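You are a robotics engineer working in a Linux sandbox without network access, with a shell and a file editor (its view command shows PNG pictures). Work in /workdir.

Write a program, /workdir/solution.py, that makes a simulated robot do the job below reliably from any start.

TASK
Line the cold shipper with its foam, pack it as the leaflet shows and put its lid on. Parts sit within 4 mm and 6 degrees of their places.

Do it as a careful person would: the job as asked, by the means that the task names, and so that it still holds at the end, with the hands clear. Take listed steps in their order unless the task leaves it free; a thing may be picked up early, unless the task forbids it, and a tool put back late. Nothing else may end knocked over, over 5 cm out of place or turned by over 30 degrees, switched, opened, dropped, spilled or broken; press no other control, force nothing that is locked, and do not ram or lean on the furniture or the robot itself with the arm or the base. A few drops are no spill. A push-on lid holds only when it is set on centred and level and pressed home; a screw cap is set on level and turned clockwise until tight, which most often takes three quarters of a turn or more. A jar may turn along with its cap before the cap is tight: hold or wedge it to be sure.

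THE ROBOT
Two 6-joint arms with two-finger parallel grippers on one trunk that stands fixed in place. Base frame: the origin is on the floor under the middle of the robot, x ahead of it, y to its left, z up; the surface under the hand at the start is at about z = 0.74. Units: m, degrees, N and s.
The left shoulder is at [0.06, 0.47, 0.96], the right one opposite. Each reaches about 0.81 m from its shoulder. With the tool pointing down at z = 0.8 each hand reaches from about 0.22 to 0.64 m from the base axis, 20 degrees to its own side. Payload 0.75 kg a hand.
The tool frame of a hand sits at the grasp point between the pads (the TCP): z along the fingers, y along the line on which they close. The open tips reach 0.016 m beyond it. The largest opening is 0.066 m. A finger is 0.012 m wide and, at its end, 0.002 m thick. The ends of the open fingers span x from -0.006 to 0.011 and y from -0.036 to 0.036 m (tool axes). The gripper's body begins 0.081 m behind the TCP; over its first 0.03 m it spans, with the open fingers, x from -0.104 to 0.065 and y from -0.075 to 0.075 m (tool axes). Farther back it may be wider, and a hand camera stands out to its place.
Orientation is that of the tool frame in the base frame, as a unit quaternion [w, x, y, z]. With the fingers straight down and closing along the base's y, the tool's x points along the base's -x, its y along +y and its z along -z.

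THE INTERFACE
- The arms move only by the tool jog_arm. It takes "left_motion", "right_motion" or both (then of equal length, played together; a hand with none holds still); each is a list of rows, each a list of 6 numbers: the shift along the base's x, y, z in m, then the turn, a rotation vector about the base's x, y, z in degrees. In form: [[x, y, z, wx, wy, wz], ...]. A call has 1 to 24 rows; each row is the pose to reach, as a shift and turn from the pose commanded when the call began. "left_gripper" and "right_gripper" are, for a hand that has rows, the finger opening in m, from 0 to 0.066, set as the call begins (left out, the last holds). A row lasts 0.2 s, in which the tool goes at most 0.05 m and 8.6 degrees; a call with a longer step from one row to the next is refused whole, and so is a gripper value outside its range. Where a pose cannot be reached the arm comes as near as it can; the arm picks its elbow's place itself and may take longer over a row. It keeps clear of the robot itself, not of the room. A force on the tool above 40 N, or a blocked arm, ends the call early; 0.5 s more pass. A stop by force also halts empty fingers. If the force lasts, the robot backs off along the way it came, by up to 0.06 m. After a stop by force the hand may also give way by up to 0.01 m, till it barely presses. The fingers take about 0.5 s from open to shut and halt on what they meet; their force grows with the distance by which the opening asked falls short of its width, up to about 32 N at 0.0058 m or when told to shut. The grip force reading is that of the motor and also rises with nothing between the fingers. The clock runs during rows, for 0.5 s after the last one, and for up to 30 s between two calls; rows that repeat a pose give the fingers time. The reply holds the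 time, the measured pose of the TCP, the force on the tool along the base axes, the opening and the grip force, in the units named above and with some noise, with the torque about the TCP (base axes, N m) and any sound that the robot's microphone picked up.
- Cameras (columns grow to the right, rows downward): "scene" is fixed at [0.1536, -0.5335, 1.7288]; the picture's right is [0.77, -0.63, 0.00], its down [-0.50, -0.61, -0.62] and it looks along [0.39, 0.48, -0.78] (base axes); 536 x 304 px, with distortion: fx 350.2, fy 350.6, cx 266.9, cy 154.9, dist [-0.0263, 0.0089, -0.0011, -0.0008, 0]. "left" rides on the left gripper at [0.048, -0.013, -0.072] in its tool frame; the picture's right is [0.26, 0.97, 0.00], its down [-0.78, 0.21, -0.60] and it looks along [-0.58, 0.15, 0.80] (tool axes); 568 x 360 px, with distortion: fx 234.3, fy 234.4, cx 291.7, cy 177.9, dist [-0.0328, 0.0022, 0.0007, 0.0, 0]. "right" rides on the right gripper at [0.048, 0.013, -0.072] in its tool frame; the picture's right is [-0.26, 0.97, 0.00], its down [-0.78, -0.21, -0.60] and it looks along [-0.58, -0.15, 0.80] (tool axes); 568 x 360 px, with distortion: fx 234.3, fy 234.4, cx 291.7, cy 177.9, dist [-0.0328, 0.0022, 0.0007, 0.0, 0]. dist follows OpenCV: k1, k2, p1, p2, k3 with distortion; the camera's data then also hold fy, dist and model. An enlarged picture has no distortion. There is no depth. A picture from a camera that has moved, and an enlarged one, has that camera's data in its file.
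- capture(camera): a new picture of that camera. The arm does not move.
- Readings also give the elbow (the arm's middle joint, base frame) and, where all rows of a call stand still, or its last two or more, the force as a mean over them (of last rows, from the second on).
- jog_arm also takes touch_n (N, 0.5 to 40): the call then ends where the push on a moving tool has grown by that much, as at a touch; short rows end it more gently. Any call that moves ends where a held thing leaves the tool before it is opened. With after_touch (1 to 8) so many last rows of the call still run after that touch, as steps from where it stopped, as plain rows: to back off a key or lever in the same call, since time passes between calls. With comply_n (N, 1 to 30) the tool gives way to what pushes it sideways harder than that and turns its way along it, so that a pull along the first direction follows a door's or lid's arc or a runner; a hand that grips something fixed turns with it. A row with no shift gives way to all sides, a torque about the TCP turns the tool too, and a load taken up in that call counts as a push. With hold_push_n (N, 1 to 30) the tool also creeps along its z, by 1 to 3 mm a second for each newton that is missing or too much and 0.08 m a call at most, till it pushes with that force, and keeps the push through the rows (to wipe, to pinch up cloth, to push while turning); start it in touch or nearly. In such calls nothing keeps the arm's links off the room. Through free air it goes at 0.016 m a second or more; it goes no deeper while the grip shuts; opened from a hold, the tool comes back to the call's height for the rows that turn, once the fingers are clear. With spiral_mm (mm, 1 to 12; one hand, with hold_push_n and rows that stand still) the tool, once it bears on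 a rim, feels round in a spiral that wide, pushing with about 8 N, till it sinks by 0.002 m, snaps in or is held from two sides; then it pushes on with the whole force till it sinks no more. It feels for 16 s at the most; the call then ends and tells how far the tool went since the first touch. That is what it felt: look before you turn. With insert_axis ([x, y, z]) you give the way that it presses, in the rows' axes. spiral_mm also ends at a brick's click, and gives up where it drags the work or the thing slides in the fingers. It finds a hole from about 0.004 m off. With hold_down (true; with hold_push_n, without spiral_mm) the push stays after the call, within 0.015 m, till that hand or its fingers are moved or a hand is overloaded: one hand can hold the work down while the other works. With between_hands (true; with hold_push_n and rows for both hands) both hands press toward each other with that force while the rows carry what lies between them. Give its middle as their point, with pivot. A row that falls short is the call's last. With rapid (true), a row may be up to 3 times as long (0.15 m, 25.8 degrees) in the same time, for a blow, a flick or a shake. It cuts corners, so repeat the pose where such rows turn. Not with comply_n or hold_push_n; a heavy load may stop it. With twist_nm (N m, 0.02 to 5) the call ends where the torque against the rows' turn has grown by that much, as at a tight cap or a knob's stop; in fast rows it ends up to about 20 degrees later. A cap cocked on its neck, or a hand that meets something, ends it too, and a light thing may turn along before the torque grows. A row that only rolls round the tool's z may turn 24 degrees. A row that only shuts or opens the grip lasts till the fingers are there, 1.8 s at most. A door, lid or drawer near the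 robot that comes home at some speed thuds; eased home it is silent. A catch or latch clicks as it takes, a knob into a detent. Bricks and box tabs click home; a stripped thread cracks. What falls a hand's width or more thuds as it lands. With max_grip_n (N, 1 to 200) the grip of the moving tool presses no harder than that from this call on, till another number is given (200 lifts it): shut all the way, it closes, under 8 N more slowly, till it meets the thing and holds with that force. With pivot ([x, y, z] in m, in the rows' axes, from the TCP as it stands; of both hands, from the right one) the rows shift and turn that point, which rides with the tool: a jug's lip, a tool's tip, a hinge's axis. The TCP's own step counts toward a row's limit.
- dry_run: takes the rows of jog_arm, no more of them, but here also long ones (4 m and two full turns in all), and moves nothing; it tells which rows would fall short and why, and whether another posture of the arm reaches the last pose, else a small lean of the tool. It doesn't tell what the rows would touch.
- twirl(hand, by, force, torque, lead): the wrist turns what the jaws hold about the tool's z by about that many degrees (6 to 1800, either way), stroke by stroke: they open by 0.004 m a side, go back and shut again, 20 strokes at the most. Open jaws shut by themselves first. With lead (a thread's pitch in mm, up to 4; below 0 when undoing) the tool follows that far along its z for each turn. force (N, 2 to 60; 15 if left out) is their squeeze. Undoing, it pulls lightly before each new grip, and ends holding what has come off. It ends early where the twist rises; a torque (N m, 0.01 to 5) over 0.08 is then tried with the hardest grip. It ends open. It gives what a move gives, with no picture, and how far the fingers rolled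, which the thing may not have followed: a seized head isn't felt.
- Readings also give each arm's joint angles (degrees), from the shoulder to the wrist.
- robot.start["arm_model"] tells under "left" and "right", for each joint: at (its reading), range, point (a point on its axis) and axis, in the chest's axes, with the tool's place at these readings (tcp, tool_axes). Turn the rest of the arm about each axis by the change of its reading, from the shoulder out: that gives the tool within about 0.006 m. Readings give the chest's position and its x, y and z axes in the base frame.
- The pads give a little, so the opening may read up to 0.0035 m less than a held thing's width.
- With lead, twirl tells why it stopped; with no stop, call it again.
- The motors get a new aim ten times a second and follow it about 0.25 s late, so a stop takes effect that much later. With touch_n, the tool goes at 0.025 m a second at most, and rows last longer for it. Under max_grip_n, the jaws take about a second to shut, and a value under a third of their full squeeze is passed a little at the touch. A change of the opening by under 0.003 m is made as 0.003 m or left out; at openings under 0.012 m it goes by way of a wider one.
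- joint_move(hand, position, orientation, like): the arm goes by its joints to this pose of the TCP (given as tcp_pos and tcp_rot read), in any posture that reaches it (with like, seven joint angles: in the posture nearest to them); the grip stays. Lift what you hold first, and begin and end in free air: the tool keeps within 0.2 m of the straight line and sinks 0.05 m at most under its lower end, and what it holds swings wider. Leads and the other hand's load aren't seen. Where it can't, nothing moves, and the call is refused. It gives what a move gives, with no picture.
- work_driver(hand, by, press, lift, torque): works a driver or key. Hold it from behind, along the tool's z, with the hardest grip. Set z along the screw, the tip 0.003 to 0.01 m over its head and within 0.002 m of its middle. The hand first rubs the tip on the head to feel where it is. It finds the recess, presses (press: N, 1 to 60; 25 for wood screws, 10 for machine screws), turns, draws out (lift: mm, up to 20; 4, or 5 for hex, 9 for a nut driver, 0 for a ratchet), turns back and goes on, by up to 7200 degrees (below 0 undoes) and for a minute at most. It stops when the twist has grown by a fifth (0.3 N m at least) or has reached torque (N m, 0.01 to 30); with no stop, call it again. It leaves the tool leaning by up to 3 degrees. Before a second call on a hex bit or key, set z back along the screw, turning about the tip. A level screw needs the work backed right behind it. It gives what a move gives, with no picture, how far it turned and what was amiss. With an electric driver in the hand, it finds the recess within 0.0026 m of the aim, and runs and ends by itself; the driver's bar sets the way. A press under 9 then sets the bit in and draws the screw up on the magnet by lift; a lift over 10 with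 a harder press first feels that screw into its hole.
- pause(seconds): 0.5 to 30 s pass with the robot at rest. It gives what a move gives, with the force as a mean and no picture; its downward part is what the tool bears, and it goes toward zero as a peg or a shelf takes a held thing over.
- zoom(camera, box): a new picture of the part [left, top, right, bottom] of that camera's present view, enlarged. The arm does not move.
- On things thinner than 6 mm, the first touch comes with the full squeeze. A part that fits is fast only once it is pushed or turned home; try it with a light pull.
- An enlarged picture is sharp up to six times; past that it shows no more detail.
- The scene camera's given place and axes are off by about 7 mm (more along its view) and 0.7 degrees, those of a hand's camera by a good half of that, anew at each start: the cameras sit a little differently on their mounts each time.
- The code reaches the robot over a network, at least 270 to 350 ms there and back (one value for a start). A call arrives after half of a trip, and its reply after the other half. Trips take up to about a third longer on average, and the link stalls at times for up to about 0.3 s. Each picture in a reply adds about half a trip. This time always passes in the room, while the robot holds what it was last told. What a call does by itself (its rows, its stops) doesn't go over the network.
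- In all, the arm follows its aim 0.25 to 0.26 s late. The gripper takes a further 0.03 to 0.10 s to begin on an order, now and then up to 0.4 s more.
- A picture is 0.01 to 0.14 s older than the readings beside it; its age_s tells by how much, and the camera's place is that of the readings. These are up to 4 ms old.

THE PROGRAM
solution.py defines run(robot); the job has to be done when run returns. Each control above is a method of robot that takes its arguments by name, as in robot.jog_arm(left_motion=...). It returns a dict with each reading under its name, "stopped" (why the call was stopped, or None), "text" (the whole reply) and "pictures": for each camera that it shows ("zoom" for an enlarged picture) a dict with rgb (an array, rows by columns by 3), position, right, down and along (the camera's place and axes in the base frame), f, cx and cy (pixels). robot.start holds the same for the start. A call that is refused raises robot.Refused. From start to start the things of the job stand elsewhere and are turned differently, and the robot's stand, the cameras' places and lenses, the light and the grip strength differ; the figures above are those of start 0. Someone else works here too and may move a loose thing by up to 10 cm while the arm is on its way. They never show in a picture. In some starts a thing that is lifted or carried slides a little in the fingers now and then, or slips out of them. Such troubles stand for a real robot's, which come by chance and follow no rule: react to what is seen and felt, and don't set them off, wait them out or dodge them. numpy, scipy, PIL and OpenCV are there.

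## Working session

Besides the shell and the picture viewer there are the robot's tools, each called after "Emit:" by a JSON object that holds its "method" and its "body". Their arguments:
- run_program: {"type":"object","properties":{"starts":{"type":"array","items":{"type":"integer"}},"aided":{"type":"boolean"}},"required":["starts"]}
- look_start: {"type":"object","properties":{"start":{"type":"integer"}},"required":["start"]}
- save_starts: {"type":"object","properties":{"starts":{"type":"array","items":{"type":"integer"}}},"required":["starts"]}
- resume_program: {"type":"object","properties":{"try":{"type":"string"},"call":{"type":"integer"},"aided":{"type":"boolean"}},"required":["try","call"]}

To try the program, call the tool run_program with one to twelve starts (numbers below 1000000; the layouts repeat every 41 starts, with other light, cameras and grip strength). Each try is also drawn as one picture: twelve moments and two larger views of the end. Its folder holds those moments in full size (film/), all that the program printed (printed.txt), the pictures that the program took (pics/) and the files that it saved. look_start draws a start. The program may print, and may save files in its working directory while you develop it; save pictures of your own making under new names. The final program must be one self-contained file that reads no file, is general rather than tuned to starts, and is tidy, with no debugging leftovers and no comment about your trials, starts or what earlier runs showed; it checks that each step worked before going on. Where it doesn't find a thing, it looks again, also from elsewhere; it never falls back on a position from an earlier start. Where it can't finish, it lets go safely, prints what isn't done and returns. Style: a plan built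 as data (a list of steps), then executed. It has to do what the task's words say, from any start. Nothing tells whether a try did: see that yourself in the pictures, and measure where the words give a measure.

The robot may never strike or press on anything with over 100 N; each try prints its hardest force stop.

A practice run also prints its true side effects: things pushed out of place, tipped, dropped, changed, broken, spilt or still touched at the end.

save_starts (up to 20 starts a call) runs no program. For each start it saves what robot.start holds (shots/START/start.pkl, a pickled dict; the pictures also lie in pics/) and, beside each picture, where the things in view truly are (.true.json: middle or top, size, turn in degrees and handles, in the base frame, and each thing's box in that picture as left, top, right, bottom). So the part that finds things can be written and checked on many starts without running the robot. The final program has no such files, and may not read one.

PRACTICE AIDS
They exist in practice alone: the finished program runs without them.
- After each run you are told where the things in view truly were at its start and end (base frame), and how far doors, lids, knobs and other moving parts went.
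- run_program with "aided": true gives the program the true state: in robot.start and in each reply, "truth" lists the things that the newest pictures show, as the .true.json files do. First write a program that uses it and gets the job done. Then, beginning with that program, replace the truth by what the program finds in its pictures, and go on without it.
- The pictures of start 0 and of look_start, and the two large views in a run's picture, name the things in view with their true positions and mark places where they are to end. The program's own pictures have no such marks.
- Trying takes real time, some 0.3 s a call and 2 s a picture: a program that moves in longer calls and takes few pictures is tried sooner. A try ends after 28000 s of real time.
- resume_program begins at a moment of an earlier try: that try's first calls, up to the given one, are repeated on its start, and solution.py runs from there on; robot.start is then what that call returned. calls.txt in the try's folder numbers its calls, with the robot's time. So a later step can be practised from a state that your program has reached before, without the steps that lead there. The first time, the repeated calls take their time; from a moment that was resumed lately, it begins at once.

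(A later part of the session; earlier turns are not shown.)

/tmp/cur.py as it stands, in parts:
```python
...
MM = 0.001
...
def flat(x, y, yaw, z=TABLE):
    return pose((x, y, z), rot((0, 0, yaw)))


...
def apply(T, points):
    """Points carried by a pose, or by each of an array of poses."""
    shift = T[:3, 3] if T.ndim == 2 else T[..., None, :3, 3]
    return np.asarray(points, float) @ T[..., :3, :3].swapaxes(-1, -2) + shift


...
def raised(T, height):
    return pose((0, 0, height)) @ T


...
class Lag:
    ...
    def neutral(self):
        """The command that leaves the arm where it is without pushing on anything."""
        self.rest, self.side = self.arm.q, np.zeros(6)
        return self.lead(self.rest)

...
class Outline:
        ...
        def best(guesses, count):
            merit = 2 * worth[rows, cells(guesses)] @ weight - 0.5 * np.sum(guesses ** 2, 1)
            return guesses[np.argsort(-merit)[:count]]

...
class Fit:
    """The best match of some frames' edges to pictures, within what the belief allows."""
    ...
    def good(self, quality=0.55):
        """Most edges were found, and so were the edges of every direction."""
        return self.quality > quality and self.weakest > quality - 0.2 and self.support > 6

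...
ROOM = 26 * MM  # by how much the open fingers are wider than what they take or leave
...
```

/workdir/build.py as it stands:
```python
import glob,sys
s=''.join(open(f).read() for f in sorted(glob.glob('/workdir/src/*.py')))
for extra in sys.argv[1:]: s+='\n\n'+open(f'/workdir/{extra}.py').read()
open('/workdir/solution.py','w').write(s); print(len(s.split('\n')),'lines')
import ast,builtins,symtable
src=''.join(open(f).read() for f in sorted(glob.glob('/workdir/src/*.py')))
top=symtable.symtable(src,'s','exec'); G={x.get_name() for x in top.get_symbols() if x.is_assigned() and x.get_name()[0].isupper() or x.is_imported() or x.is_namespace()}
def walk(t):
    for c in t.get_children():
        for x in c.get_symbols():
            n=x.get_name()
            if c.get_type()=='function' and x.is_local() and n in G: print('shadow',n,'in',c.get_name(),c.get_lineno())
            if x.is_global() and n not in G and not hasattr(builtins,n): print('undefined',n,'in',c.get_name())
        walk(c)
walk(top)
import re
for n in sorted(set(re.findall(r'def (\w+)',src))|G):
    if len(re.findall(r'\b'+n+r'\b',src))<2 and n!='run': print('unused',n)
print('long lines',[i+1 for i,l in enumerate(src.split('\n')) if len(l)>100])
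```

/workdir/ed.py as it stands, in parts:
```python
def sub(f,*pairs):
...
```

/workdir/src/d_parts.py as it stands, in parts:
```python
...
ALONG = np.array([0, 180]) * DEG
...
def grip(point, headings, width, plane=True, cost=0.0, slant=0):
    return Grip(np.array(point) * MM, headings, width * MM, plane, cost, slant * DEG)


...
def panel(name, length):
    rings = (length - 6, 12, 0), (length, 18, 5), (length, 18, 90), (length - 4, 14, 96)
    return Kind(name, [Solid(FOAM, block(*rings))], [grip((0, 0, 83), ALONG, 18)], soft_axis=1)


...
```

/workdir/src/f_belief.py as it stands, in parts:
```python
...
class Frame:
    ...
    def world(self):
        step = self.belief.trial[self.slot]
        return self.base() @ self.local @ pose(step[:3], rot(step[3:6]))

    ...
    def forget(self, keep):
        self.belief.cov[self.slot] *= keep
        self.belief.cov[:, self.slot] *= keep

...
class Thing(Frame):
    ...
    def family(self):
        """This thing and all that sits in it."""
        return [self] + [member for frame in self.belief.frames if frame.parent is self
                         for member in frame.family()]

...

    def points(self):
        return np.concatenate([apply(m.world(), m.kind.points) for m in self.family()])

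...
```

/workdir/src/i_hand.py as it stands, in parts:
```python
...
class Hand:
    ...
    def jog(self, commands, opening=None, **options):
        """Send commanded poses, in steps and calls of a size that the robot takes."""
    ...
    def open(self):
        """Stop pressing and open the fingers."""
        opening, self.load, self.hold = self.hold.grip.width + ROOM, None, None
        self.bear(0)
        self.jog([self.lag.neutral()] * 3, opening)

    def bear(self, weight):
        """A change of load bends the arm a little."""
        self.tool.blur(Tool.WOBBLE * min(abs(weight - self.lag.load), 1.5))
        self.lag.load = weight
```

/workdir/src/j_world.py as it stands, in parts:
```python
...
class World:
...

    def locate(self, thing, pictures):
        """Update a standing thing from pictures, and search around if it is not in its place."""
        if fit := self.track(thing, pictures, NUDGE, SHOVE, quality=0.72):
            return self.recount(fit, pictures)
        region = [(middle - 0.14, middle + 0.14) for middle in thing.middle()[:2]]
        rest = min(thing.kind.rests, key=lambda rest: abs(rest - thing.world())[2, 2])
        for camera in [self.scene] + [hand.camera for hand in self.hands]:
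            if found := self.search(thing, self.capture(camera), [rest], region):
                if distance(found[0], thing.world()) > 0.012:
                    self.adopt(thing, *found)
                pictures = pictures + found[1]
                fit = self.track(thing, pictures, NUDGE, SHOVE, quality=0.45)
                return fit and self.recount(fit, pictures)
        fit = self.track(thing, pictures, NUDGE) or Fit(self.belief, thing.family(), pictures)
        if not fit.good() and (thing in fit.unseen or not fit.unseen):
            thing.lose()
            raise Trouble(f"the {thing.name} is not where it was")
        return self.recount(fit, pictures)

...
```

```bash
cd /workdir && cp -r src old/src_ctx8 && python3 - <<'EOF'
from ed import sub
sub('src/i_hand.py',
'''        """Stop pressing and open the fingers."""
        opening, self.load, self.hold = self.hold.grip.width + ROOM, None, None
        self.bear(0)
        self.jog([self.lag.neutral()] * 3, opening)
''','''        """Open the fingers, but stop pressing first, or the hand would sink as they let go."""
        self.load = None
        self.bear(0)
        self.jog([raised(self.lag.neutral(), 1 * MM)])
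        opening, self.hold = self.hold.grip.width + ROOM, None
        self.jog([self.arm.command] * 3, opening)
''')
sub('src/d_parts.py','grip((0, 0, 83), ALONG, 18)','grip((0, 0, 84), ALONG, 18)')
sub('src/f_belief.py','''        self.belief.cov[self.slot] *= keep
''','''        self.belief.cov[self.slot] *= np.reshape(keep, (-1, 1))
''','''    def points(self):
        return np.concatenate([apply(m.world()''','''    def turn_round(self):
        self.local = self.local @ flat(0, 0, np.pi, 0)
        self.forget(np.array([-1, -1, 1, -1, -1, 1, 1]))

    def points(self):
        return np.concatenate([apply(m.world()''')
sub('src/j_world.py','''    def locate(self, thing, pictures):
        """Update a standing thing from pictures, and search around if it is not in its place."""
''','''    def orient_rack(self, pictures):
        """From afar the rack looks much the same either way round; keep the way that fits best."""
        before = Fit(self.belief, self.rack.family(), pictures).quality
        self.rack.turn_round()
        if not Fit(self.belief, self.rack.family(), pictures).good(max(before, 0.72) + 0.02):
            self.rack.turn_round()

    def locate(self, thing, pictures):
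        """Update a standing thing from pictures, and search around if it is not in its place."""
        if thing is self.rack:
            self.orient_rack(pictures)
''')
EOF
grep -n "forget" src/*.py; cat ed.py; sed -n 120,235p src/f_belief.py
```

```text
src/f_belief.py:63:    def forget(self, keep):
src/f_belief.py:69:        self.forget(0)
src/f_belief.py:96:        self.forget(np.array([-1, -1, 1, -1, -1, 1, 1]))
src/f_belief.py:166:        self.forget(keep)
def sub(f,*pairs):
    p='/workdir/'+(f if f.endswith('.py') else 'src/'+f+'.py'); s=open(p).read()
    for a,b in zip(pairs[::2],pairs[1::2]):
        if isinstance(a,tuple):
            assert s.count(a[0])==1,(f,a[0],s.count(a[0])); i=s.index(a[0]); j=s.index(a[1],i) if a[1] else len(s); s=s[:i]+b+s[j:]
        else:
            assert s.count(a)==1,(f,a,s.count(a)); s=s.replace(a,b)
    open(p,'w').write(s)

    def __init__(self, belief, arm):
        stand = Frame(belief, arm.hand + " stand", pose(arm.shoulder), spread(3, (0.9, 0.6, 0)))
        super().__init__(belief, arm.hand + " hand", np.eye(4), self.WOBBLE, stand, GRIPPER)
        self.arm, self.q, self.offsets = arm, arm.q, np.zeros(6)
        self.offset_slot = belief.extend(np.array([1.2, 1.5, 1.5, 2.5, 2.5, 2.5]) * DEG)
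        self.posture = self.links = None

    def chain(self):
        q = self.q + self.offsets + self.belief.trial[self.offset_slot]
        if not np.array_equal(q, self.posture):
            self.posture, self.links = q, self.arm.chain(q)
        return self.links

    def stand(self):
        return self.parent.world() @ pose(-self.arm.shoulder)

    def base(self):
        return self.stand() @ self.chain()[0]

    def base_twists(self):
        _, points, axes = self.chain()
        G = self.parent.twists()
        G[:, self.offset_slot] = adjoint(self.stand()) @ np.c_[np.cross(points, axes), axes].T
        return G

    def balls(self, q=None):
        """Centres of balls that together stand for the arm, as it is or at other readings."""
        T, points, _ = self.chain() if q is None else self.arm.chain(q + self.offsets)
        knots = np.array([points[1] - (0, 0, 0.1), *points[[1, 2, 4]], apply(T, (0, 0, -0.13))])
        return np.linspace(knots[:-1], knots[1:], 7).reshape(-1, 3)

    def sweep(self, q):
        """Points that the arm and its hand pass on the way to other readings."""
        return np.concatenate([np.r_[self.balls(via), [self.at(via)[:3, 3]]]
                               for via in np.linspace(self.q, q, 4)])

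    def absorb(self, trial):
        super().absorb(trial)
        self.offsets += trial[self.offset_slot]

    def follow(self):
        """Take over the arm's new reading; what was learnt locally fades with the way."""
        keep = np.exp(-np.linalg.norm(self.arm.q - self.q) / (60 * DEG))
        self.q = self.arm.q
        self.local = moved(np.eye(4), keep * between(np.eye(4), self.local))
        self.forget(keep)
        self.blur(self.WOBBLE * np.sqrt(1 - keep ** 2))

    def at(self, q):
        return self.stand() @ self.arm.fk(q + self.offsets) @ self.local

    def solve(self, T, near=None):
        """The joint readings at which the hand is truly at T, or None."""
        near = None if near is None else near + self.offsets
        true = self.arm.ik(inv(self.stand()) @ T @ inv(self.local), near)
        if true is None or not self.arm.allows(true - self.offsets):
            return None
        return true - self.offsets


class Belief:
    """A Kalman filter over the poses of things, hands and cameras."""

    def __init__(self):
        self.frames, self.cov, self.trial = [], np.zeros((0, 0)), np.zeros(0)

    def extend(self, doubt):
        old = len(self.trial)
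        self.cov = np.pad(self.cov, (0, len(doubt)))
        self.cov[old:, old:] = np.diag(np.square(doubt))
        self.trial = np.zeros(len(self.cov))
        return slice(old, len(self.cov))

    def commit(self, cov):
        for frame in self.frames:
            frame.absorb(self.trial)
        self.cov, self.trial = cov, np.zeros(len(cov))

    def cast(self, eye, rays, frames=None):
        """Distance, material, surface normal and owner of what each ray meets first.

        The owner is a frame's number counted from 1, 0 for the room and -1 for a rough shape."""
        depth = np.where(rays[:, 2] < -1e-6, (TABLE - eye[2]) / np.minimum(rays[:, 2], -1e-6), 99)
        material = np.where(depth < 99, BENCH, UNKNOWN)
        normal, owner = np.tile([0.0, 0, 1], (len(rays), 1)), np.zeros(len(rays), int)
        length = np.linalg.norm(rays, axis=1)
        for frame in self.frames if frames is None else frames:
            if not frame.solids:
                continue
            back = np.linalg.inv(frame.shape())
            local_eye, local_rays = apply(back, eye), rays @ back[:3, :3].T
            directions = unit(local_rays)
            for solid in frame.solids:
                to = solid.centre - local_eye
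                near = np.flatnonzero(to @ to - (directions @ to) ** 2 < solid.radius ** 2)
                if len(near):
                    t, facing = solid.hit(local_eye, local_rays[near])
                    first = t < depth[near]
                    met = near[first]
                    depth[met], owner[met] = t[first], frame.number if solid.exact else -1
                    material[met], normal[met] = solid.material, unit(facing[first] @ back[:3, :3])
            if isinstance(frame, Tool):
                to = frame.balls() - eye
                along = rays @ to.T / length[:, None]
                through = (np.sum(to * to, 1) - along ** 2 < ARM_RADIUS ** 2) & (along > ARM_RADIUS)
                t = np.where(through, along, np.inf).min(1) / length
                met = t < depth
                depth[met], material[met], owner[met] = t[met], ROBOT, -1
        return depth, material, normal, owner
```

```bash
cd /workdir && python3 - <<'EOF'
from ed import sub
sub('src/f_belief.py','''    def turn_round(self):
''','''    def turn_round(self):
        """Believe it to face the other way; the doubt about its pose turns along."""
''')
EOF
python3 build.py dev
```

```text
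2127 lines
long lines []
```

Emit:
{"method": "run_program", "body": {"starts": [88,102,94,95,96,98,101,107,91,86,87,82], "aided": true}}

```text
start 88: the program ran to its end; ended at 859 s after 516 calls; force stops 0; side effects: none; picture: runs/032_start88/film.png
truly, at the start (base frame, m): cold shipper middle [0.474, 0.114, 0.781], turned 146.0 degrees; foam floor pad middle [0.356, 0.392, 0.784], turned -82.0 degrees; long foam panel middle [0.59, 0.38, 0.788], turned -90.0 degrees; short foam panel middle [0.48, 0.444, 0.788], turned -90.0 degrees; ice brick middle [0.311, -0.099, 0.784], turned -99.0 degrees; frozen pesto jar middle [0.551, -0.069, 0.781], turned 167.0 degrees; long foam panel middle [0.535, 0.38, 0.788], turned -90.0 degrees; short foam panel middle [0.48, 0.316, 0.788], turned -90.0 degrees; ice brick middle [0.45, -0.134, 0.784], turned -102.0 degrees; frozen pesto jar middle [0.392, -0.341, 0.781], turned 101.0 degrees; shipper lid middle [0.623, -0.302, 0.768], turned -166.0 degrees
truly, at the end (base frame, m): cold shipper middle [0.33, 0.086, 0.781], turned 71.0 degrees; foam floor pad middle [0.331, 0.086, 0.788], turned -109.0 degrees; ice brick middle [0.306, 0.01, 0.8], turned -109.0 degrees; long foam panel middle [0.387, 0.067, 0.804], turned -109.0 degrees; short foam panel middle [0.296, -0.013, 0.804], turned -19.0 degrees; shipper lid middle [0.33, 0.085, 0.852], turned -109.0 degrees; frozen sausage stromboli middle [0.475, -0.458, 0.756], turned -87.0 degrees
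truly, parts that move: brown pizza box lid flap turns from 90 (shut) to 0 (open) degrees: 0 at the start, 0 to 0 on the way, 0 at the end; brown pizza box left lid wing turns from 90 (shut) to 0 (open) degrees: 0 at the start, 0 to 0 on the way, 0 at the end; brown pizza box lid turns from 90 (shut) to 0 (open) degrees: -0 at the start, -0 to -0 on the way, -0 at the end; brown pizza box back wall turns from 90 (shut) to 0 (open) degrees: -0 at the start, -0 to -0 on the way, -0 at the end; brown pizza box right lid wing turns from 90 (shut) to 0 (open) degrees: 0 at the start, 0 to 0 on the way, 0 at the end
trouble: the long foam panel has been moved
calls 516 pics 251 clock 859 real 889 cpu 133

start 102: the program ran to its end; ended at 790 s after 510 calls; force stops 0; side effects: none; picture: runs/032_start102/film.png
truly, at the start (base frame, m): cold shipper middle [0.456, 0.165, 0.781], turned -10.0 degrees; foam floor pad middle [0.311, 0.455, 0.784], turned -87.0 degrees; long foam panel middle [0.54, 0.43, 0.788], turned -90.0 degrees; short foam panel middle [0.43, 0.494, 0.788], turned -90.0 degrees; ice brick middle [0.341, -0.042, 0.784], turned -65.0 degrees; frozen pesto jar middle [0.371, -0.182, 0.781], turned -49.0 degrees; long foam panel middle [0.485, 0.43, 0.788], turned -90.0 degrees; short foam panel middle [0.43, 0.366, 0.788], turned -90.0 degrees; ice brick middle [0.387, -0.101, 0.784], turned -93.0 degrees; frozen pesto jar middle [0.292, -0.324, 0.781], turned 27.0 degrees; shipper lid middle [0.583, -0.188, 0.768], turned 167.0 degrees; cold shipper leaflet middle [0.718, 0.179, 0.873], turned -87.0 degrees
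truly, at the end (base frame, m): cold shipper middle [0.317, -0.036, 0.781], turned 4.0 degrees; foam floor pad middle [0.317, -0.036, 0.788], turned -176.0 degrees; long foam panel middle [0.322, -0.096, 0.804], turned 4.0 degrees; ice brick middle [0.397, -0.031, 0.8], turned 5.0 degrees; frozen pesto jar middle [0.353, -0.034, 0.797], turned -50.0 degrees; long foam panel middle [0.313, 0.024, 0.804], turned 4.0 degrees; short foam panel middle [0.423, -0.029, 0.804], turned -86.0 degrees; ice brick middle [0.238, -0.043, 0.8], turned -176.0 degrees; frozen pesto jar middle [0.282, -0.04, 0.797], turned 42.0 degrees; shipper lid middle [0.318, -0.036, 0.852], turned -176.0 degrees; frozen sausage stromboli middle [0.425, -0.408, 0.756], turned -87.0 degrees; brown pizza box lid flap middle [0.38, -0.492, 0.741], turned to 0.0 degrees (shut 90.0, open 0.0); brown pizza box left lid wing middle [0.264, -0.61, 0.741], turned to 0.0 degrees (shut 90.0, open 0.0); brown pizza box lid middle [0.38, -0.613, 0.741], turned to -0.0 degrees (shut 90.0, open 0.0); brown pizza box right lid wing middle [0.496, -0.61, 0.741], turned to 0.0 degrees (shut 90.0, open 0.0)
truly, parts that move: brown pizza box lid flap turns from 90 (shut) to 0 (open) degrees: 0 at the start, 0 to 0 on the way, 0 at the end; brown pizza box left lid wing turns from 90 (shut) to 0 (open) degrees: 0 at the start, 0 to 0 on the way, 0 at the end; brown pizza box lid turns from 90 (shut) to 0 (open) degrees: -0 at the start, -0 to -0 on the way, -0 at the end; brown pizza box right lid wing turns from 90 (shut) to 0 (open) degrees: 0 at the start, 0 to 0 on the way, 0 at the end; brown pizza box back wall turns from 90 (shut) to 0 (open) degrees: -0 at the start, -0 to -0 on the way, -0 at the end; brown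 pizza box right back ear turns from 90 (shut) to 0 (open) degrees: 0 at the start, 0 to 0 on the way, 0 at the end
calls 510 pics 262 clock 790 real 865 cpu 110

start 94: the program ran to its end; ended at 775 s after 488 calls; force stops 0; side effects: none; picture: runs/032_start94/film.png
truly, at the start (base frame, m): cold shipper middle [0.567, 0.098, 0.781], turned 30.0 degrees; foam floor pad middle [0.403, 0.392, 0.784], turned -82.0 degrees; long foam panel middle [0.64, 0.38, 0.788], turned -90.0 degrees; short foam panel middle [0.53, 0.444, 0.788], turned -90.0 degrees; ice brick middle [0.455, -0.094, 0.784], turned -65.0 degrees; frozen pesto jar middle [0.406, -0.244, 0.781], turned 9.0 degrees; long foam panel middle [0.585, 0.38, 0.788], turned -90.0 degrees; short foam panel middle [0.53, 0.316, 0.788], turned -90.0 degrees; ice brick middle [0.375, -0.166, 0.784], turned -88.0 degrees; frozen pesto jar middle [0.421, -0.361, 0.781], turned 110.0 degrees; shipper lid middle [0.603, -0.24, 0.768], turned -97.0 degrees
truly, at the end (base frame, m): cold shipper middle [0.39, -0.036, 0.781], turned 0.0 degrees; foam floor pad middle [0.391, -0.035, 0.788], turned -180.0 degrees; long foam panel middle [0.392, -0.095, 0.804], turned 0.0 degrees; short foam panel middle [0.286, -0.036, 0.804], turned -90.0 degrees; ice brick middle [0.471, -0.035, 0.8], turned 0.0 degrees; frozen pesto jar middle [0.428, -0.036, 0.797], turned 13.0 degrees; long foam panel middle [0.391, 0.024, 0.804], turned 0.0 degrees; short foam panel middle [0.497, -0.036, 0.804], turned -90.0 degrees; ice brick middle [0.312, -0.037, 0.8], turned -179.0 degrees; frozen pesto jar middle [0.356, -0.035, 0.797], turned 113.0 degrees; shipper lid middle [0.39, -0.036,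 0.852], turned 180.0 degrees; frozen sausage stromboli middle [0.525, -0.458, 0.756], turned -87.0 degrees; brown pizza box lid flap middle [0.48, -0.542, 0.741], turned to 0.0 degrees (shut 90.0, open 0.0); brown pizza box left lid wing middle [0.364, -0.66, 0.741], turned to 0.0 degrees (shut 90.0, open 0.0)
truly, parts that move: brown pizza box lid flap turns from 90 (shut) to 0 (open) degrees: 0 at the start, 0 to 0 on the way, 0 at the end; brown pizza box left lid wing turns from 90 (shut) to 0 (open) degrees: 0 at the start, 0 to 0 on the way, 0 at the end; brown pizza box lid turns from 90 (shut) to 0 (open) degrees: -0 at the start, -0 to -0 on the way, -0 at the end; brown pizza box left back ear turns from 90 (shut) to 0 (open) degrees: 0 at the start, 0 to 0 on the way, 0 at the end; brown pizza box left side turns from 90 (shut) to 0 (open) degrees: 0 at the start, 0 to 0 on the way, 0 at the end; brown pizza box back wall turns from 90 (shut) to 0 (open) degrees: -0 at the start, -0 to -0 on the way, -0 at the end; brown pizza box right lid wing turns from 90 (shut) to 0 (open) degrees: 0 at the start, 0 to 0 on the way, 0 at the end
calls 488 pics 236 clock 775 real 830 cpu 109

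start 95: the program ran to its end; ended at 775 s after 490 calls; force stops 0; side effects: none; picture: runs/032_start95/film.png
truly, at the start (base frame, m): cold shipper middle [0.517, 0.013, 0.781], turned 57.0 degrees; foam floor pad middle [0.349, 0.305, 0.784], turned -95.0 degrees; long foam panel middle [0.59, 0.28, 0.788], turned -90.0 degrees; short foam panel middle [0.48, 0.344, 0.788], turned -90.0 degrees; ice brick middle [0.464, -0.193, 0.784], turned -116.0 degrees; frozen pesto jar middle [0.312, -0.323, 0.781], turned 81.0 degrees; long foam panel middle [0.535, 0.28, 0.788], turned -90.0 degrees; short foam panel middle [0.48, 0.216, 0.788], turned -90.0 degrees; ice brick middle [0.338, -0.179, 0.784], turned -103.0 degrees; frozen pesto jar middle [0.333, -0.469, 0.781], turned -56.0 degrees; shipper lid middle [0.613, -0.384, 0.768], turned -155.0 degrees; frozen sausage stromboli middle [0.475, -0.558, 0.756], turned -87.0 degrees
truly, at the end (base frame, m): cold shipper middle [0.32, 0.026, 0.781], turned 86.0 degrees; long foam panel middle [0.379, 0.021, 0.804], turned -94.0 degrees; long foam panel middle [0.26, 0.03, 0.804], turned -94.0 degrees; short foam panel middle [0.326, 0.131, 0.804], turned -4.0 degrees; shipper lid middle [0.319, 0.024, 0.852], turned -94.0 degrees; frozen sausage stromboli middle [0.475, -0.558, 0.756], turned -87.0 degrees
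truly, parts that move: brown pizza box left lid wing turns from 90 (shut) to 0 (open) degrees: 0 at the start, 0 to 0 on the way, 0 at the end; brown pizza box left back ear turns from 90 (shut) to 0 (open) degrees: 0 at the start, 0 to 0 on the way, 0 at the end; brown pizza box lid flap turns from 90 (shut) to 0 (open) degrees: 0 at the start, 0 to 0 on the way, 0 at the end; brown pizza box lid turns from 90 (shut) to 0 (open) degrees: -0 at the start, -0 to -0 on the way, -0 at the end; brown pizza box back wall turns from 90 (shut) to 0 (open) degrees: -0 at the start, -0 to -0 on the way, -0 at the end; brown pizza box right lid wing turns from 90 (shut) to 0 (open) degrees: 0 at the start, 0 to 0 on the way, 0 at the end
trouble: the fingers did not get down around the foam floor pad
trouble: the foam floor pad has been moved
calls 490 pics 249 clock 775 real 862 cpu 127

start 96: the program ran to its end; ended at 957 s after 592 calls; force stops 0; side effects: none; picture: runs/032_start96/film.png
truly, at the start (base frame, m): cold shipper middle [0.457, 0.083, 0.781], turned -106.0 degrees; foam floor pad middle [0.407, 0.408, 0.784], turned 79.0 degrees; long foam panel middle [0.64, 0.38, 0.788], turned -90.0 degrees; short foam panel middle [0.53, 0.444, 0.788], turned -90.0 degrees; ice brick middle [0.416, -0.098, 0.784], turned -72.0 degrees; frozen pesto jar middle [0.37, -0.238, 0.781], turned -114.0 degrees; long foam panel middle [0.585, 0.38, 0.788], turned -90.0 degrees; short foam panel middle [0.53, 0.316, 0.788], turned -90.0 degrees; ice brick middle [0.436, -0.169, 0.784], turned -86.0 degrees; frozen pesto jar middle [0.376, -0.348, 0.781], turned 141.0 degrees; shipper lid middle [0.58, -0.239, 0.768], turned -94.0 degrees
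truly, at the end (base frame, m): cold shipper middle [0.381, 0.116, 0.781], turned -106.0 degrees; foam floor pad middle [0.381, 0.114, 0.788], turned 74.0 degrees; long foam panel middle [0.438, 0.1, 0.804], turned -106.0 degrees; short foam panel middle [0.352, 0.014, 0.804], turned -16.0 degrees; frozen pesto jar middle [0.39, 0.149, 0.797], turned -133.0 degrees; long foam panel middle [0.324, 0.131, 0.804], turned -106.0 degrees; ice brick middle [0.359, 0.039, 0.8], turned -106.0 degrees; frozen pesto jar middle [0.371, 0.08, 0.797], turned 71.0 degrees; shipper lid middle [0.382, 0.115, 0.852], turned -106.0 degrees
truly, parts that move: brown pizza box lid flap turns from 90 (shut) to 0 (open) degrees: 0 at the start, 0 to 0 on the way, 0 at the end; brown pizza box left lid wing turns from 90 (shut) to 0 (open) degrees: 0 at the start, 0 to 0 on the way, 0 at the end; brown pizza box lid turns from 90 (shut) to 0 (open) degrees: -0 at the start, -0 to -0 on the way, -0 at the end; brown pizza box left back ear turns from 90 (shut) to 0 (open) degrees: 0 at the start, 0 to 0 on the way, 0 at the end; brown pizza box left side turns from 90 (shut) to 0 (open) degrees: 0 at the start, 0 to 0 on the way, 0 at the end; brown pizza box back wall turns from 90 (shut) to 0 (open) degrees: -0 at the start, -0 to -0 on the way, -0 at the end; brown pizza box right lid wing turns from 90 (shut) to 0 (open) degrees: 0 at the start, 0 to 0 on the way, 0 at the end
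calls 592 pics 285 clock 957 real 969 cpu 142

start 98: the program ran to its end; ended at 736 s after 473 calls; force stops 0; side effects: none; picture: runs/032_start98/film.png
truly, at the start (base frame, m): cold shipper middle [0.458, 0.011, 0.781], turned 25.0 degrees; foam floor pad middle [0.342, 0.26, 0.784], turned -91.0 degrees; long foam panel middle [0.59, 0.28, 0.788], turned -90.0 degrees; short foam panel middle [0.48, 0.344, 0.788], turned -90.0 degrees; ice brick middle [0.448, -0.156, 0.784], turned -122.0 degrees; frozen pesto jar middle [0.339, -0.369, 0.781], turned -60.0 degrees; long foam panel middle [0.535, 0.28, 0.788], turned -90.0 degrees; short foam panel middle [0.48, 0.216, 0.788], turned -90.0 degrees; ice brick middle [0.307, -0.191, 0.784], turned -75.0 degrees; frozen pesto jar middle [0.391, -0.477, 0.781], turned 63.0 degrees; shipper lid middle [0.692, -0.282, 0.768], turned 169.0 degrees
truly, at the end (base frame, m): cold shipper middle [0.353, -0.004, 0.781], turned -5.0 degrees; foam floor pad middle [0.354, -0.004, 0.788], turned 175.0 degrees; long foam panel middle [0.349, -0.063, 0.804], turned -5.0 degrees; short foam panel middle [0.248, 0.006, 0.804], turned -95.0 degrees; ice brick middle [0.273, 0.003, 0.8], turned -5.0 degrees; frozen pesto jar middle [0.39, -0.006, 0.797], turned -58.0 degrees; long foam panel middle [0.359, 0.056, 0.804], turned -5.0 degrees; short foam panel middle [0.459, -0.011, 0.804], turned -94.0 degrees; ice brick middle [0.433, -0.011, 0.8], turned 175.0 degrees; frozen pesto jar middle [0.317, 0.0, 0.797], turned 62.0 degrees; shipper lid middle [0.354, -0.005, 0.852], turned 175.0 degrees; frozen sausage stromboli middle [0.475, -0.558, 0.756], turned -87.0 degrees; brown pizza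 box lid flap middle [0.43, -0.642, 0.741], turned to 0.0 degrees (shut 90.0, open 0.0)
truly, parts that move: brown pizza box lid flap turns from 90 (shut) to 0 (open) degrees: 0 at the start, 0 to 0 on the way, 0 at the end; brown pizza box left lid wing turns from 90 (shut) to 0 (open) degrees: 0 at the start, 0 to 0 on the way, 0 at the end; brown pizza box left back ear turns from 90 (shut) to 0 (open) degrees: 0 at the start, 0 to 0 on the way, 0 at the end; brown pizza box lid turns from 90 (shut) to 0 (open) degrees: -0 at the start, -0 to -0 on the way, -0 at the end; brown pizza box right lid wing turns from 90 (shut) to 0 (open) degrees: 0 at the start, 0 to 0 on the way, 0 at the end
calls 473 pics 239 clock 736 real 790 cpu 96

start 101: the program ran to its end; ended at 876 s after 560 calls; force stops 0; side effects: none; picture: runs/032_start101/film.png
truly, at the start (base frame, m): cold shipper middle [0.545, 0.118, 0.781], turned -114.0 degrees; foam floor pad middle [0.406, 0.432, 0.784], turned 86.0 degrees; long foam panel middle [0.64, 0.43, 0.788], turned -90.0 degrees; short foam panel middle [0.53, 0.494, 0.788], turned -90.0 degrees; ice brick middle [0.403, -0.069, 0.784], turned -91.0 degrees; frozen pesto jar middle [0.38, 0.049, 0.781], turned -96.0 degrees; long foam panel middle [0.585, 0.43, 0.788], turned -90.0 degrees; short foam panel middle [0.53, 0.366, 0.788], turned -90.0 degrees; ice brick middle [0.534, -0.066, 0.784], turned -89.0 degrees; frozen pesto jar middle [0.305, -0.043, 0.781], turned -27.0 degrees; shipper lid middle [0.667, -0.225, 0.768], turned -100.0 degrees
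truly, at the end (base frame, m): cold shipper middle [0.498, 0.189, 0.781], turned -173.0 degrees; shipper lid middle [0.498, 0.19, 0.852], turned 8.0 degrees
truly, parts that move: brown pizza box lid flap turns from 90 (shut) to 0 (open) degrees: 0 at the start, 0 to 0 on the way, 0 at the end; brown pizza box left lid wing turns from 90 (shut) to 0 (open) degrees: 0 at the start, 0 to 0 on the way, 0 at the end; brown pizza box lid turns from 90 (shut) to 0 (open) degrees: -0 at the start, -0 to -0 on the way, -0 at the end; brown pizza box left back ear turns from 90 (shut) to 0 (open) degrees: 0 at the start, 0 to 0 on the way, 0 at the end; brown pizza box back wall turns from 90 (shut) to 0 (open) degrees: -0 at the start, -0 to -0 on the way, -0 at the end; brown pizza box right lid wing turns from 90 (shut) to 0 (open) degrees: 0 at the start, 0 to 0 on the way, 0 at the end
calls 560 pics 282 clock 876 real 866 cpu 115

start 107: the program ran to its end; ended at 911 s after 550 calls; force stops 0; side effects: none; picture: runs/032_start107/film.png
truly, at the start (base frame, m): cold shipper middle [0.458, 0.102, 0.781], turned 87.0 degrees; foam floor pad middle [0.405, 0.416, 0.784], turned -92.0 degrees; long foam panel middle [0.64, 0.38, 0.788], turned -90.0 degrees; short foam panel middle [0.53, 0.444, 0.788], turned -90.0 degrees; ice brick middle [0.354, -0.063, 0.784], turned -99.0 degrees; frozen pesto jar middle [0.464, -0.254, 0.781], turned -96.0 degrees; long foam panel middle [0.585, 0.38, 0.788], turned -90.0 degrees; short foam panel middle [0.53, 0.316, 0.788], turned -90.0 degrees; ice brick middle [0.437, -0.157, 0.784], turned -102.0 degrees; frozen pesto jar middle [0.338, -0.366, 0.781], turned 176.0 degrees; shipper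 lid middle [0.71, -0.261, 0.768], turned -176.0 degrees
truly, at the end (base frame, m): cold shipper middle [0.37, 0.121, 0.781], turned 87.0 degrees; foam floor pad middle [0.371, 0.12, 0.788], turned -93.0 degrees; long foam panel middle [0.31, 0.123, 0.804], turned -93.0 degrees; short foam panel middle [0.376, 0.226, 0.804], turned -2.0 degrees; ice brick middle [0.367, 0.041, 0.8], turned -93.0 degrees; frozen pesto jar middle [0.37, 0.084, 0.797], turned -100.0 degrees; long foam panel middle [0.43, 0.117, 0.804], turned -92.0 degrees; short foam panel middle [0.367, 0.015, 0.804], turned -2.0 degrees; ice brick middle [0.374, 0.2, 0.8], turned 87.0 degrees; frozen pesto jar middle [0.373, 0.157, 0.797], turned 163.0 degrees; shipper lid middle [0.369, 0.12, 0.852], turned -92.0 degrees
truly, parts that move: brown pizza box lid flap turns from 90 (shut) to 0 (open) degrees: 0 at the start, 0 to 0 on the way, 0 at the end; brown pizza box left lid wing turns from 90 (shut) to 0 (open) degrees: 0 at the start, 0 to 0 on the way, 0 at the end; brown pizza box lid turns from 90 (shut) to 0 (open) degrees: -0 at the start, -0 to -0 on the way, -0 at the end; brown pizza box left back ear turns from 90 (shut) to 0 (open) degrees: 0 at the start, 0 to 0 on the way, 0 at the end; brown pizza box left side turns from 90 (shut) to 0 (open) degrees: 0 at the start, 0 to 0 on the way, 0 at the end; brown pizza box back wall turns from 90 (shut) to 0 (open) degrees: -0 at the start, -0 to -0 on the way, -0 at the end; brown pizza box right lid wing turns from 90 (shut) to 0 (open) degrees: 0 at the start, 0 to 0 on the way, 0 at the end
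calls 550 pics 270 clock 911 real 930 cpu 133

start 91: the program ran to its end; ended at 694 s after 461 calls; force stops 0; side effects: none; picture: runs/032_start91/film.png
truly, at the start (base frame, m): cold shipper middle [0.433, 0.05, 0.781], turned 3.0 degrees; foam floor pad middle [0.352, 0.295, 0.784], turned -87.0 degrees; long foam panel middle [0.59, 0.28, 0.788], turned -90.0 degrees; short foam panel middle [0.48, 0.344, 0.788], turned -90.0 degrees; ice brick middle [0.354, -0.142, 0.784], turned -62.0 degrees; frozen pesto jar middle [0.502, -0.107, 0.781], turned -92.0 degrees; long foam panel middle [0.535, 0.28, 0.788], turned -90.0 degrees; short foam panel middle [0.48, 0.216, 0.788], turned -90.0 degrees; ice brick middle [0.477, -0.189, 0.784], turned -117.0 degrees; frozen pesto jar middle [0.291, -0.343, 0.781], turned 85.0 degrees; shipper lid middle [0.508, -0.364, 0.768], turned 172.0 degrees
truly, at the end (base frame, m): cold shipper middle [0.36, 0.005, 0.781], turned 2.0 degrees; foam floor pad middle [0.361, 0.005, 0.788], turned -178.0 degrees; long foam panel middle [0.363, -0.053, 0.804], turned 2.0 degrees; short foam panel middle [0.255, 0.002, 0.804], turned -88.0 degrees; ice brick middle [0.44, 0.009, 0.8], turned -178.0 degrees; frozen pesto jar middle [0.396, 0.008, 0.797], turned -151.0 degrees; long foam panel middle [0.357, 0.065, 0.804], turned 2.0 degrees; short foam panel middle [0.466, 0.011, 0.804], turned -88.0 degrees; ice brick middle [0.281, 0.003, 0.8], turned -177.0 degrees; frozen pesto jar middle [0.324, 0.004, 0.797], turned 63.0 degrees; shipper lid middle [0.36, 0.004, 0.852], turned -178.0 degrees; frozen sausage stromboli middle [0.475, -0.558, 0.756], turned -87.0 degrees
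truly, parts that move: brown pizza box lid flap turns from 90 (shut) to 0 (open) degrees: 0 at the start, 0 to 0 on the way, 0 at the end; brown pizza box left lid wing turns from 90 (shut) to 0 (open) degrees: 0 at the start, 0 to 0 on the way, 0 at the end; brown pizza box lid turns from 90 (shut) to 0 (open) degrees: -0 at the start, -0 to -0 on the way, -0 at the end; brown pizza box left back ear turns from 90 (shut) to 0 (open) degrees: 0 at the start, 0 to 0 on the way, 0 at the end; brown pizza box right lid wing turns from 90 (shut) to 0 (open) degrees: 0 at the start, 0 to 0 on the way, 0 at the end
calls 461 pics 237 clock 694 real 731 cpu 90

start 86: the program ran to its end; ended at 1034 s after 641 calls; force stops 0; side effects: none; picture: runs/032_start86/film.png
truly, at the start (base frame, m): cold shipper middle [0.471, 0.15, 0.781], turned -110.0 degrees; foam floor pad middle [0.4, 0.455, 0.784], turned -81.0 degrees; long foam panel middle [0.64, 0.43, 0.788], turned -90.0 degrees; short foam panel middle [0.53, 0.494, 0.788], turned -90.0 degrees; ice brick middle [0.492, -0.043, 0.784], turned -108.0 degrees; frozen pesto jar middle [0.335, -0.185, 0.781], turned -173.0 degrees; long foam panel middle [0.585, 0.43, 0.788], turned -90.0 degrees; short foam panel middle [0.53, 0.366, 0.788], turned -90.0 degrees; ice brick middle [0.418, -0.124, 0.784], turned -97.0 degrees; frozen pesto jar middle [0.47, -0.237, 0.781], turned -57.0 degrees; shipper lid middle [0.682, -0.21, 0.768], turned 93.0 degrees
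truly, at the end (base frame, m): cold shipper middle [0.399, 0.165, 0.781], turned -110.0 degrees; shipper lid middle [0.399, 0.166, 0.852], turned 71.0 degrees
truly, parts that move: brown pizza box lid flap turns from 90 (shut) to 0 (open) degrees: 0 at the start, 0 to 0 on the way, 0 at the end; brown pizza box left lid wing turns from 90 (shut) to 0 (open) degrees: 0 at the start, 0 to 0 on the way, 0 at the end; brown pizza box lid turns from 90 (shut) to 0 (open) degrees: -0 at the start, -0 to -0 on the way, -0 at the end; brown pizza box back wall turns from 90 (shut) to 0 (open) degrees: -0 at the start, -0 to -0 on the way, -0 at the end; brown pizza box right lid wing turns from 90 (shut) to 0 (open) degrees: 0 at the start, 0 to 0 on the way, 0 at the end
calls 641 pics 316 clock 1034 real 1024 cpu 154

start 87: the program ran to its end; ended at 1048 s after 632 calls; force stops 0; side effects: none; picture: runs/032_start87/film.png
truly, at the start (base frame, m): cold shipper middle [0.538, 0.046, 0.781], turned 1.0 degrees; foam floor pad middle [0.445, 0.405, 0.784], turned -86.0 degrees; long foam panel middle [0.69, 0.38, 0.788], turned -90.0 degrees; short foam panel middle [0.58, 0.444, 0.788], turned -90.0 degrees; ice brick middle [0.432, -0.109, 0.784], turned -87.0 degrees; frozen pesto jar middle [0.494, -0.257, 0.781], turned -96.0 degrees; long foam panel middle [0.635, 0.38, 0.788], turned -90.0 degrees; short foam panel middle [0.58, 0.316, 0.788], turned -90.0 degrees; ice brick middle [0.462, -0.171, 0.784], turned -75.0 degrees; frozen pesto jar middle [0.405, -0.309, 0.781], turned 90.0 degrees; shipper lid middle [0.631, -0.243, 0.768], turned -93.0 degrees; frozen sausage stromboli middle [0.575, -0.458, 0.756], turned -87.0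 degrees
truly, at the end (base frame, m): cold shipper middle [0.42, -0.06, 0.781], turned -87.0 degrees; foam floor pad middle [0.421, -0.06, 0.788], turned -87.0 degrees; long foam panel middle [0.36, -0.064, 0.804], turned -88.0 degrees; short foam panel middle [0.414, 0.045, 0.804], turned 3.0 degrees; ice brick middle [0.425, -0.139, 0.8], turned -88.0 degrees; frozen pesto jar middle [0.418, -0.024, 0.797], turned 15.0 degrees; long foam panel middle [0.481, -0.057, 0.804], turned -87.0 degrees; short foam panel middle [0.426, -0.165, 0.804], turned 3.0 degrees; ice brick middle [0.417, 0.02, 0.8], turned 93.0 degrees; frozen pesto jar middle [0.423, -0.096, 0.797], turned 103.0 degrees; shipper lid middle [0.42, -0.061, 0.852], turned -87.0 degrees; frozen sausage stromboli middle [0.575, -0.458, 0.756], turned -87.0 degrees; brown pizza box lid flap middle [0.53, -0.542, 0.741], turned to 0.0 degrees (shut 90.0, open 0.0); brown pizza box left lid wing middle [0.414, -0.66, 0.741], turned to 0.0 degrees (shut 90.0, open 0.0); brown pizza box lid middle [0.53, -0.663, 0.741], turned to -0.0 degrees (shut 90.0, open 0.0)
truly, parts that move: brown pizza box lid flap turns from 90 (shut) to 0 (open) degrees: 0 at the start, 0 to 0 on the way, 0 at the end; brown pizza box left lid wing turns from 90 (shut) to 0 (open) degrees: 0 at the start, 0 to 0 on the way, 0 at the end; brown pizza box lid turns from 90 (shut) to 0 (open) degrees: -0 at the start, -0 to -0 on the way, -0 at the end; brown pizza box left back ear turns from 90 (shut) to 0 (open) degrees: 0 at the start, 0 to 0 on the way, 0 at the end; brown pizza box left side turns from 90 (shut) to 0 (open) degrees: 0 at the start, 0 to 0 on the way, 0 at the end; brown pizza box back wall turns from 90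 (shut) to 0 (open) degrees: -0 at the start, -0 to -0 on the way, -0 at the end; brown pizza box right lid wing turns from 90 (shut) to 0 (open) degrees: 0 at the start, 0 to 0 on the way, 0 at the end
trouble: there is no spot to set the pesto jar down on
trouble: stopped in row 5 (right hand): the held thing left the tool; the commanded pose is now the measured one
trouble: the shipper lid has been moved
calls 632 pics 302 clock 1048 real 1025 cpu 149

start 82: the program ran to its end; ended at 954 s after 574 calls; force stops 0; side effects: none; picture: runs/032_start82/film.png
truly, at the start (base frame, m): cold shipper middle [0.44, 0.048, 0.781], turned -7.0 degrees; foam floor pad middle [0.391, 0.381, 0.784], turned -84.0 degrees; long foam panel middle [0.64, 0.38, 0.788], turned -90.0 degrees; short foam panel middle [0.53, 0.444, 0.788], turned -90.0 degrees; ice brick middle [0.509, -0.119, 0.784], turned -85.0 degrees; frozen pesto jar middle [0.499, -0.294, 0.781], turned 72.0 degrees; long foam panel middle [0.585, 0.38, 0.788], turned -90.0 degrees; short foam panel middle [0.53, 0.316, 0.788], turned -90.0 degrees; ice brick middle [0.4, -0.111, 0.784], turned -76.0 degrees; frozen pesto jar middle [0.323, -0.246, 0.781], turned -32.0 degrees; shipper lid middle [0.744, -0.284, 0.768], turned -98.0 degrees
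truly, at the end (base frame, m): cold shipper middle [0.377, 0.09, 0.781], turned -97.0 degrees; long foam panel middle [0.318, 0.098, 0.804], turned -97.0 degrees; short foam panel middle [0.391, 0.194, 0.804], turned -7.0 degrees; long foam panel middle [0.437, 0.083, 0.804], turned -97.0 degrees; shipper lid middle [0.376, 0.09, 0.852], turned -97.0 degrees
truly, parts that move: brown pizza box lid flap turns from 90 (shut) to 0 (open) degrees: 0 at the start, 0 to 0 on the way, 0 at the end; brown pizza box left lid wing turns from 90 (shut) to 0 (open) degrees: 0 at the start, 0 to 0 on the way, 0 at the end; brown pizza box left back ear turns from 90 (shut) to 0 (open) degrees: 0 at the start, 0 to 0 on the way, 0 at the end; brown pizza box lid turns from 90 (shut) to 0 (open) degrees: -0 at the start, -0 to -0 on the way, -0 at the end; brown pizza box left side turns from 90 (shut) to 0 (open) degrees: 0 at the start, 0 to 0 on the way, 0 at the end; brown pizza box back wall turns from 90 (shut) to 0 (open) degrees: -0 at the start, -0 to -0 on the way, -0 at the end; brown pizza box right lid wing turns from 90 (shut) to 0 (open) degrees: 0 at the start, 0 to 0 on the way, 0 at the end
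calls 574 pics 275 clock 954 real 964 cpu 141
```

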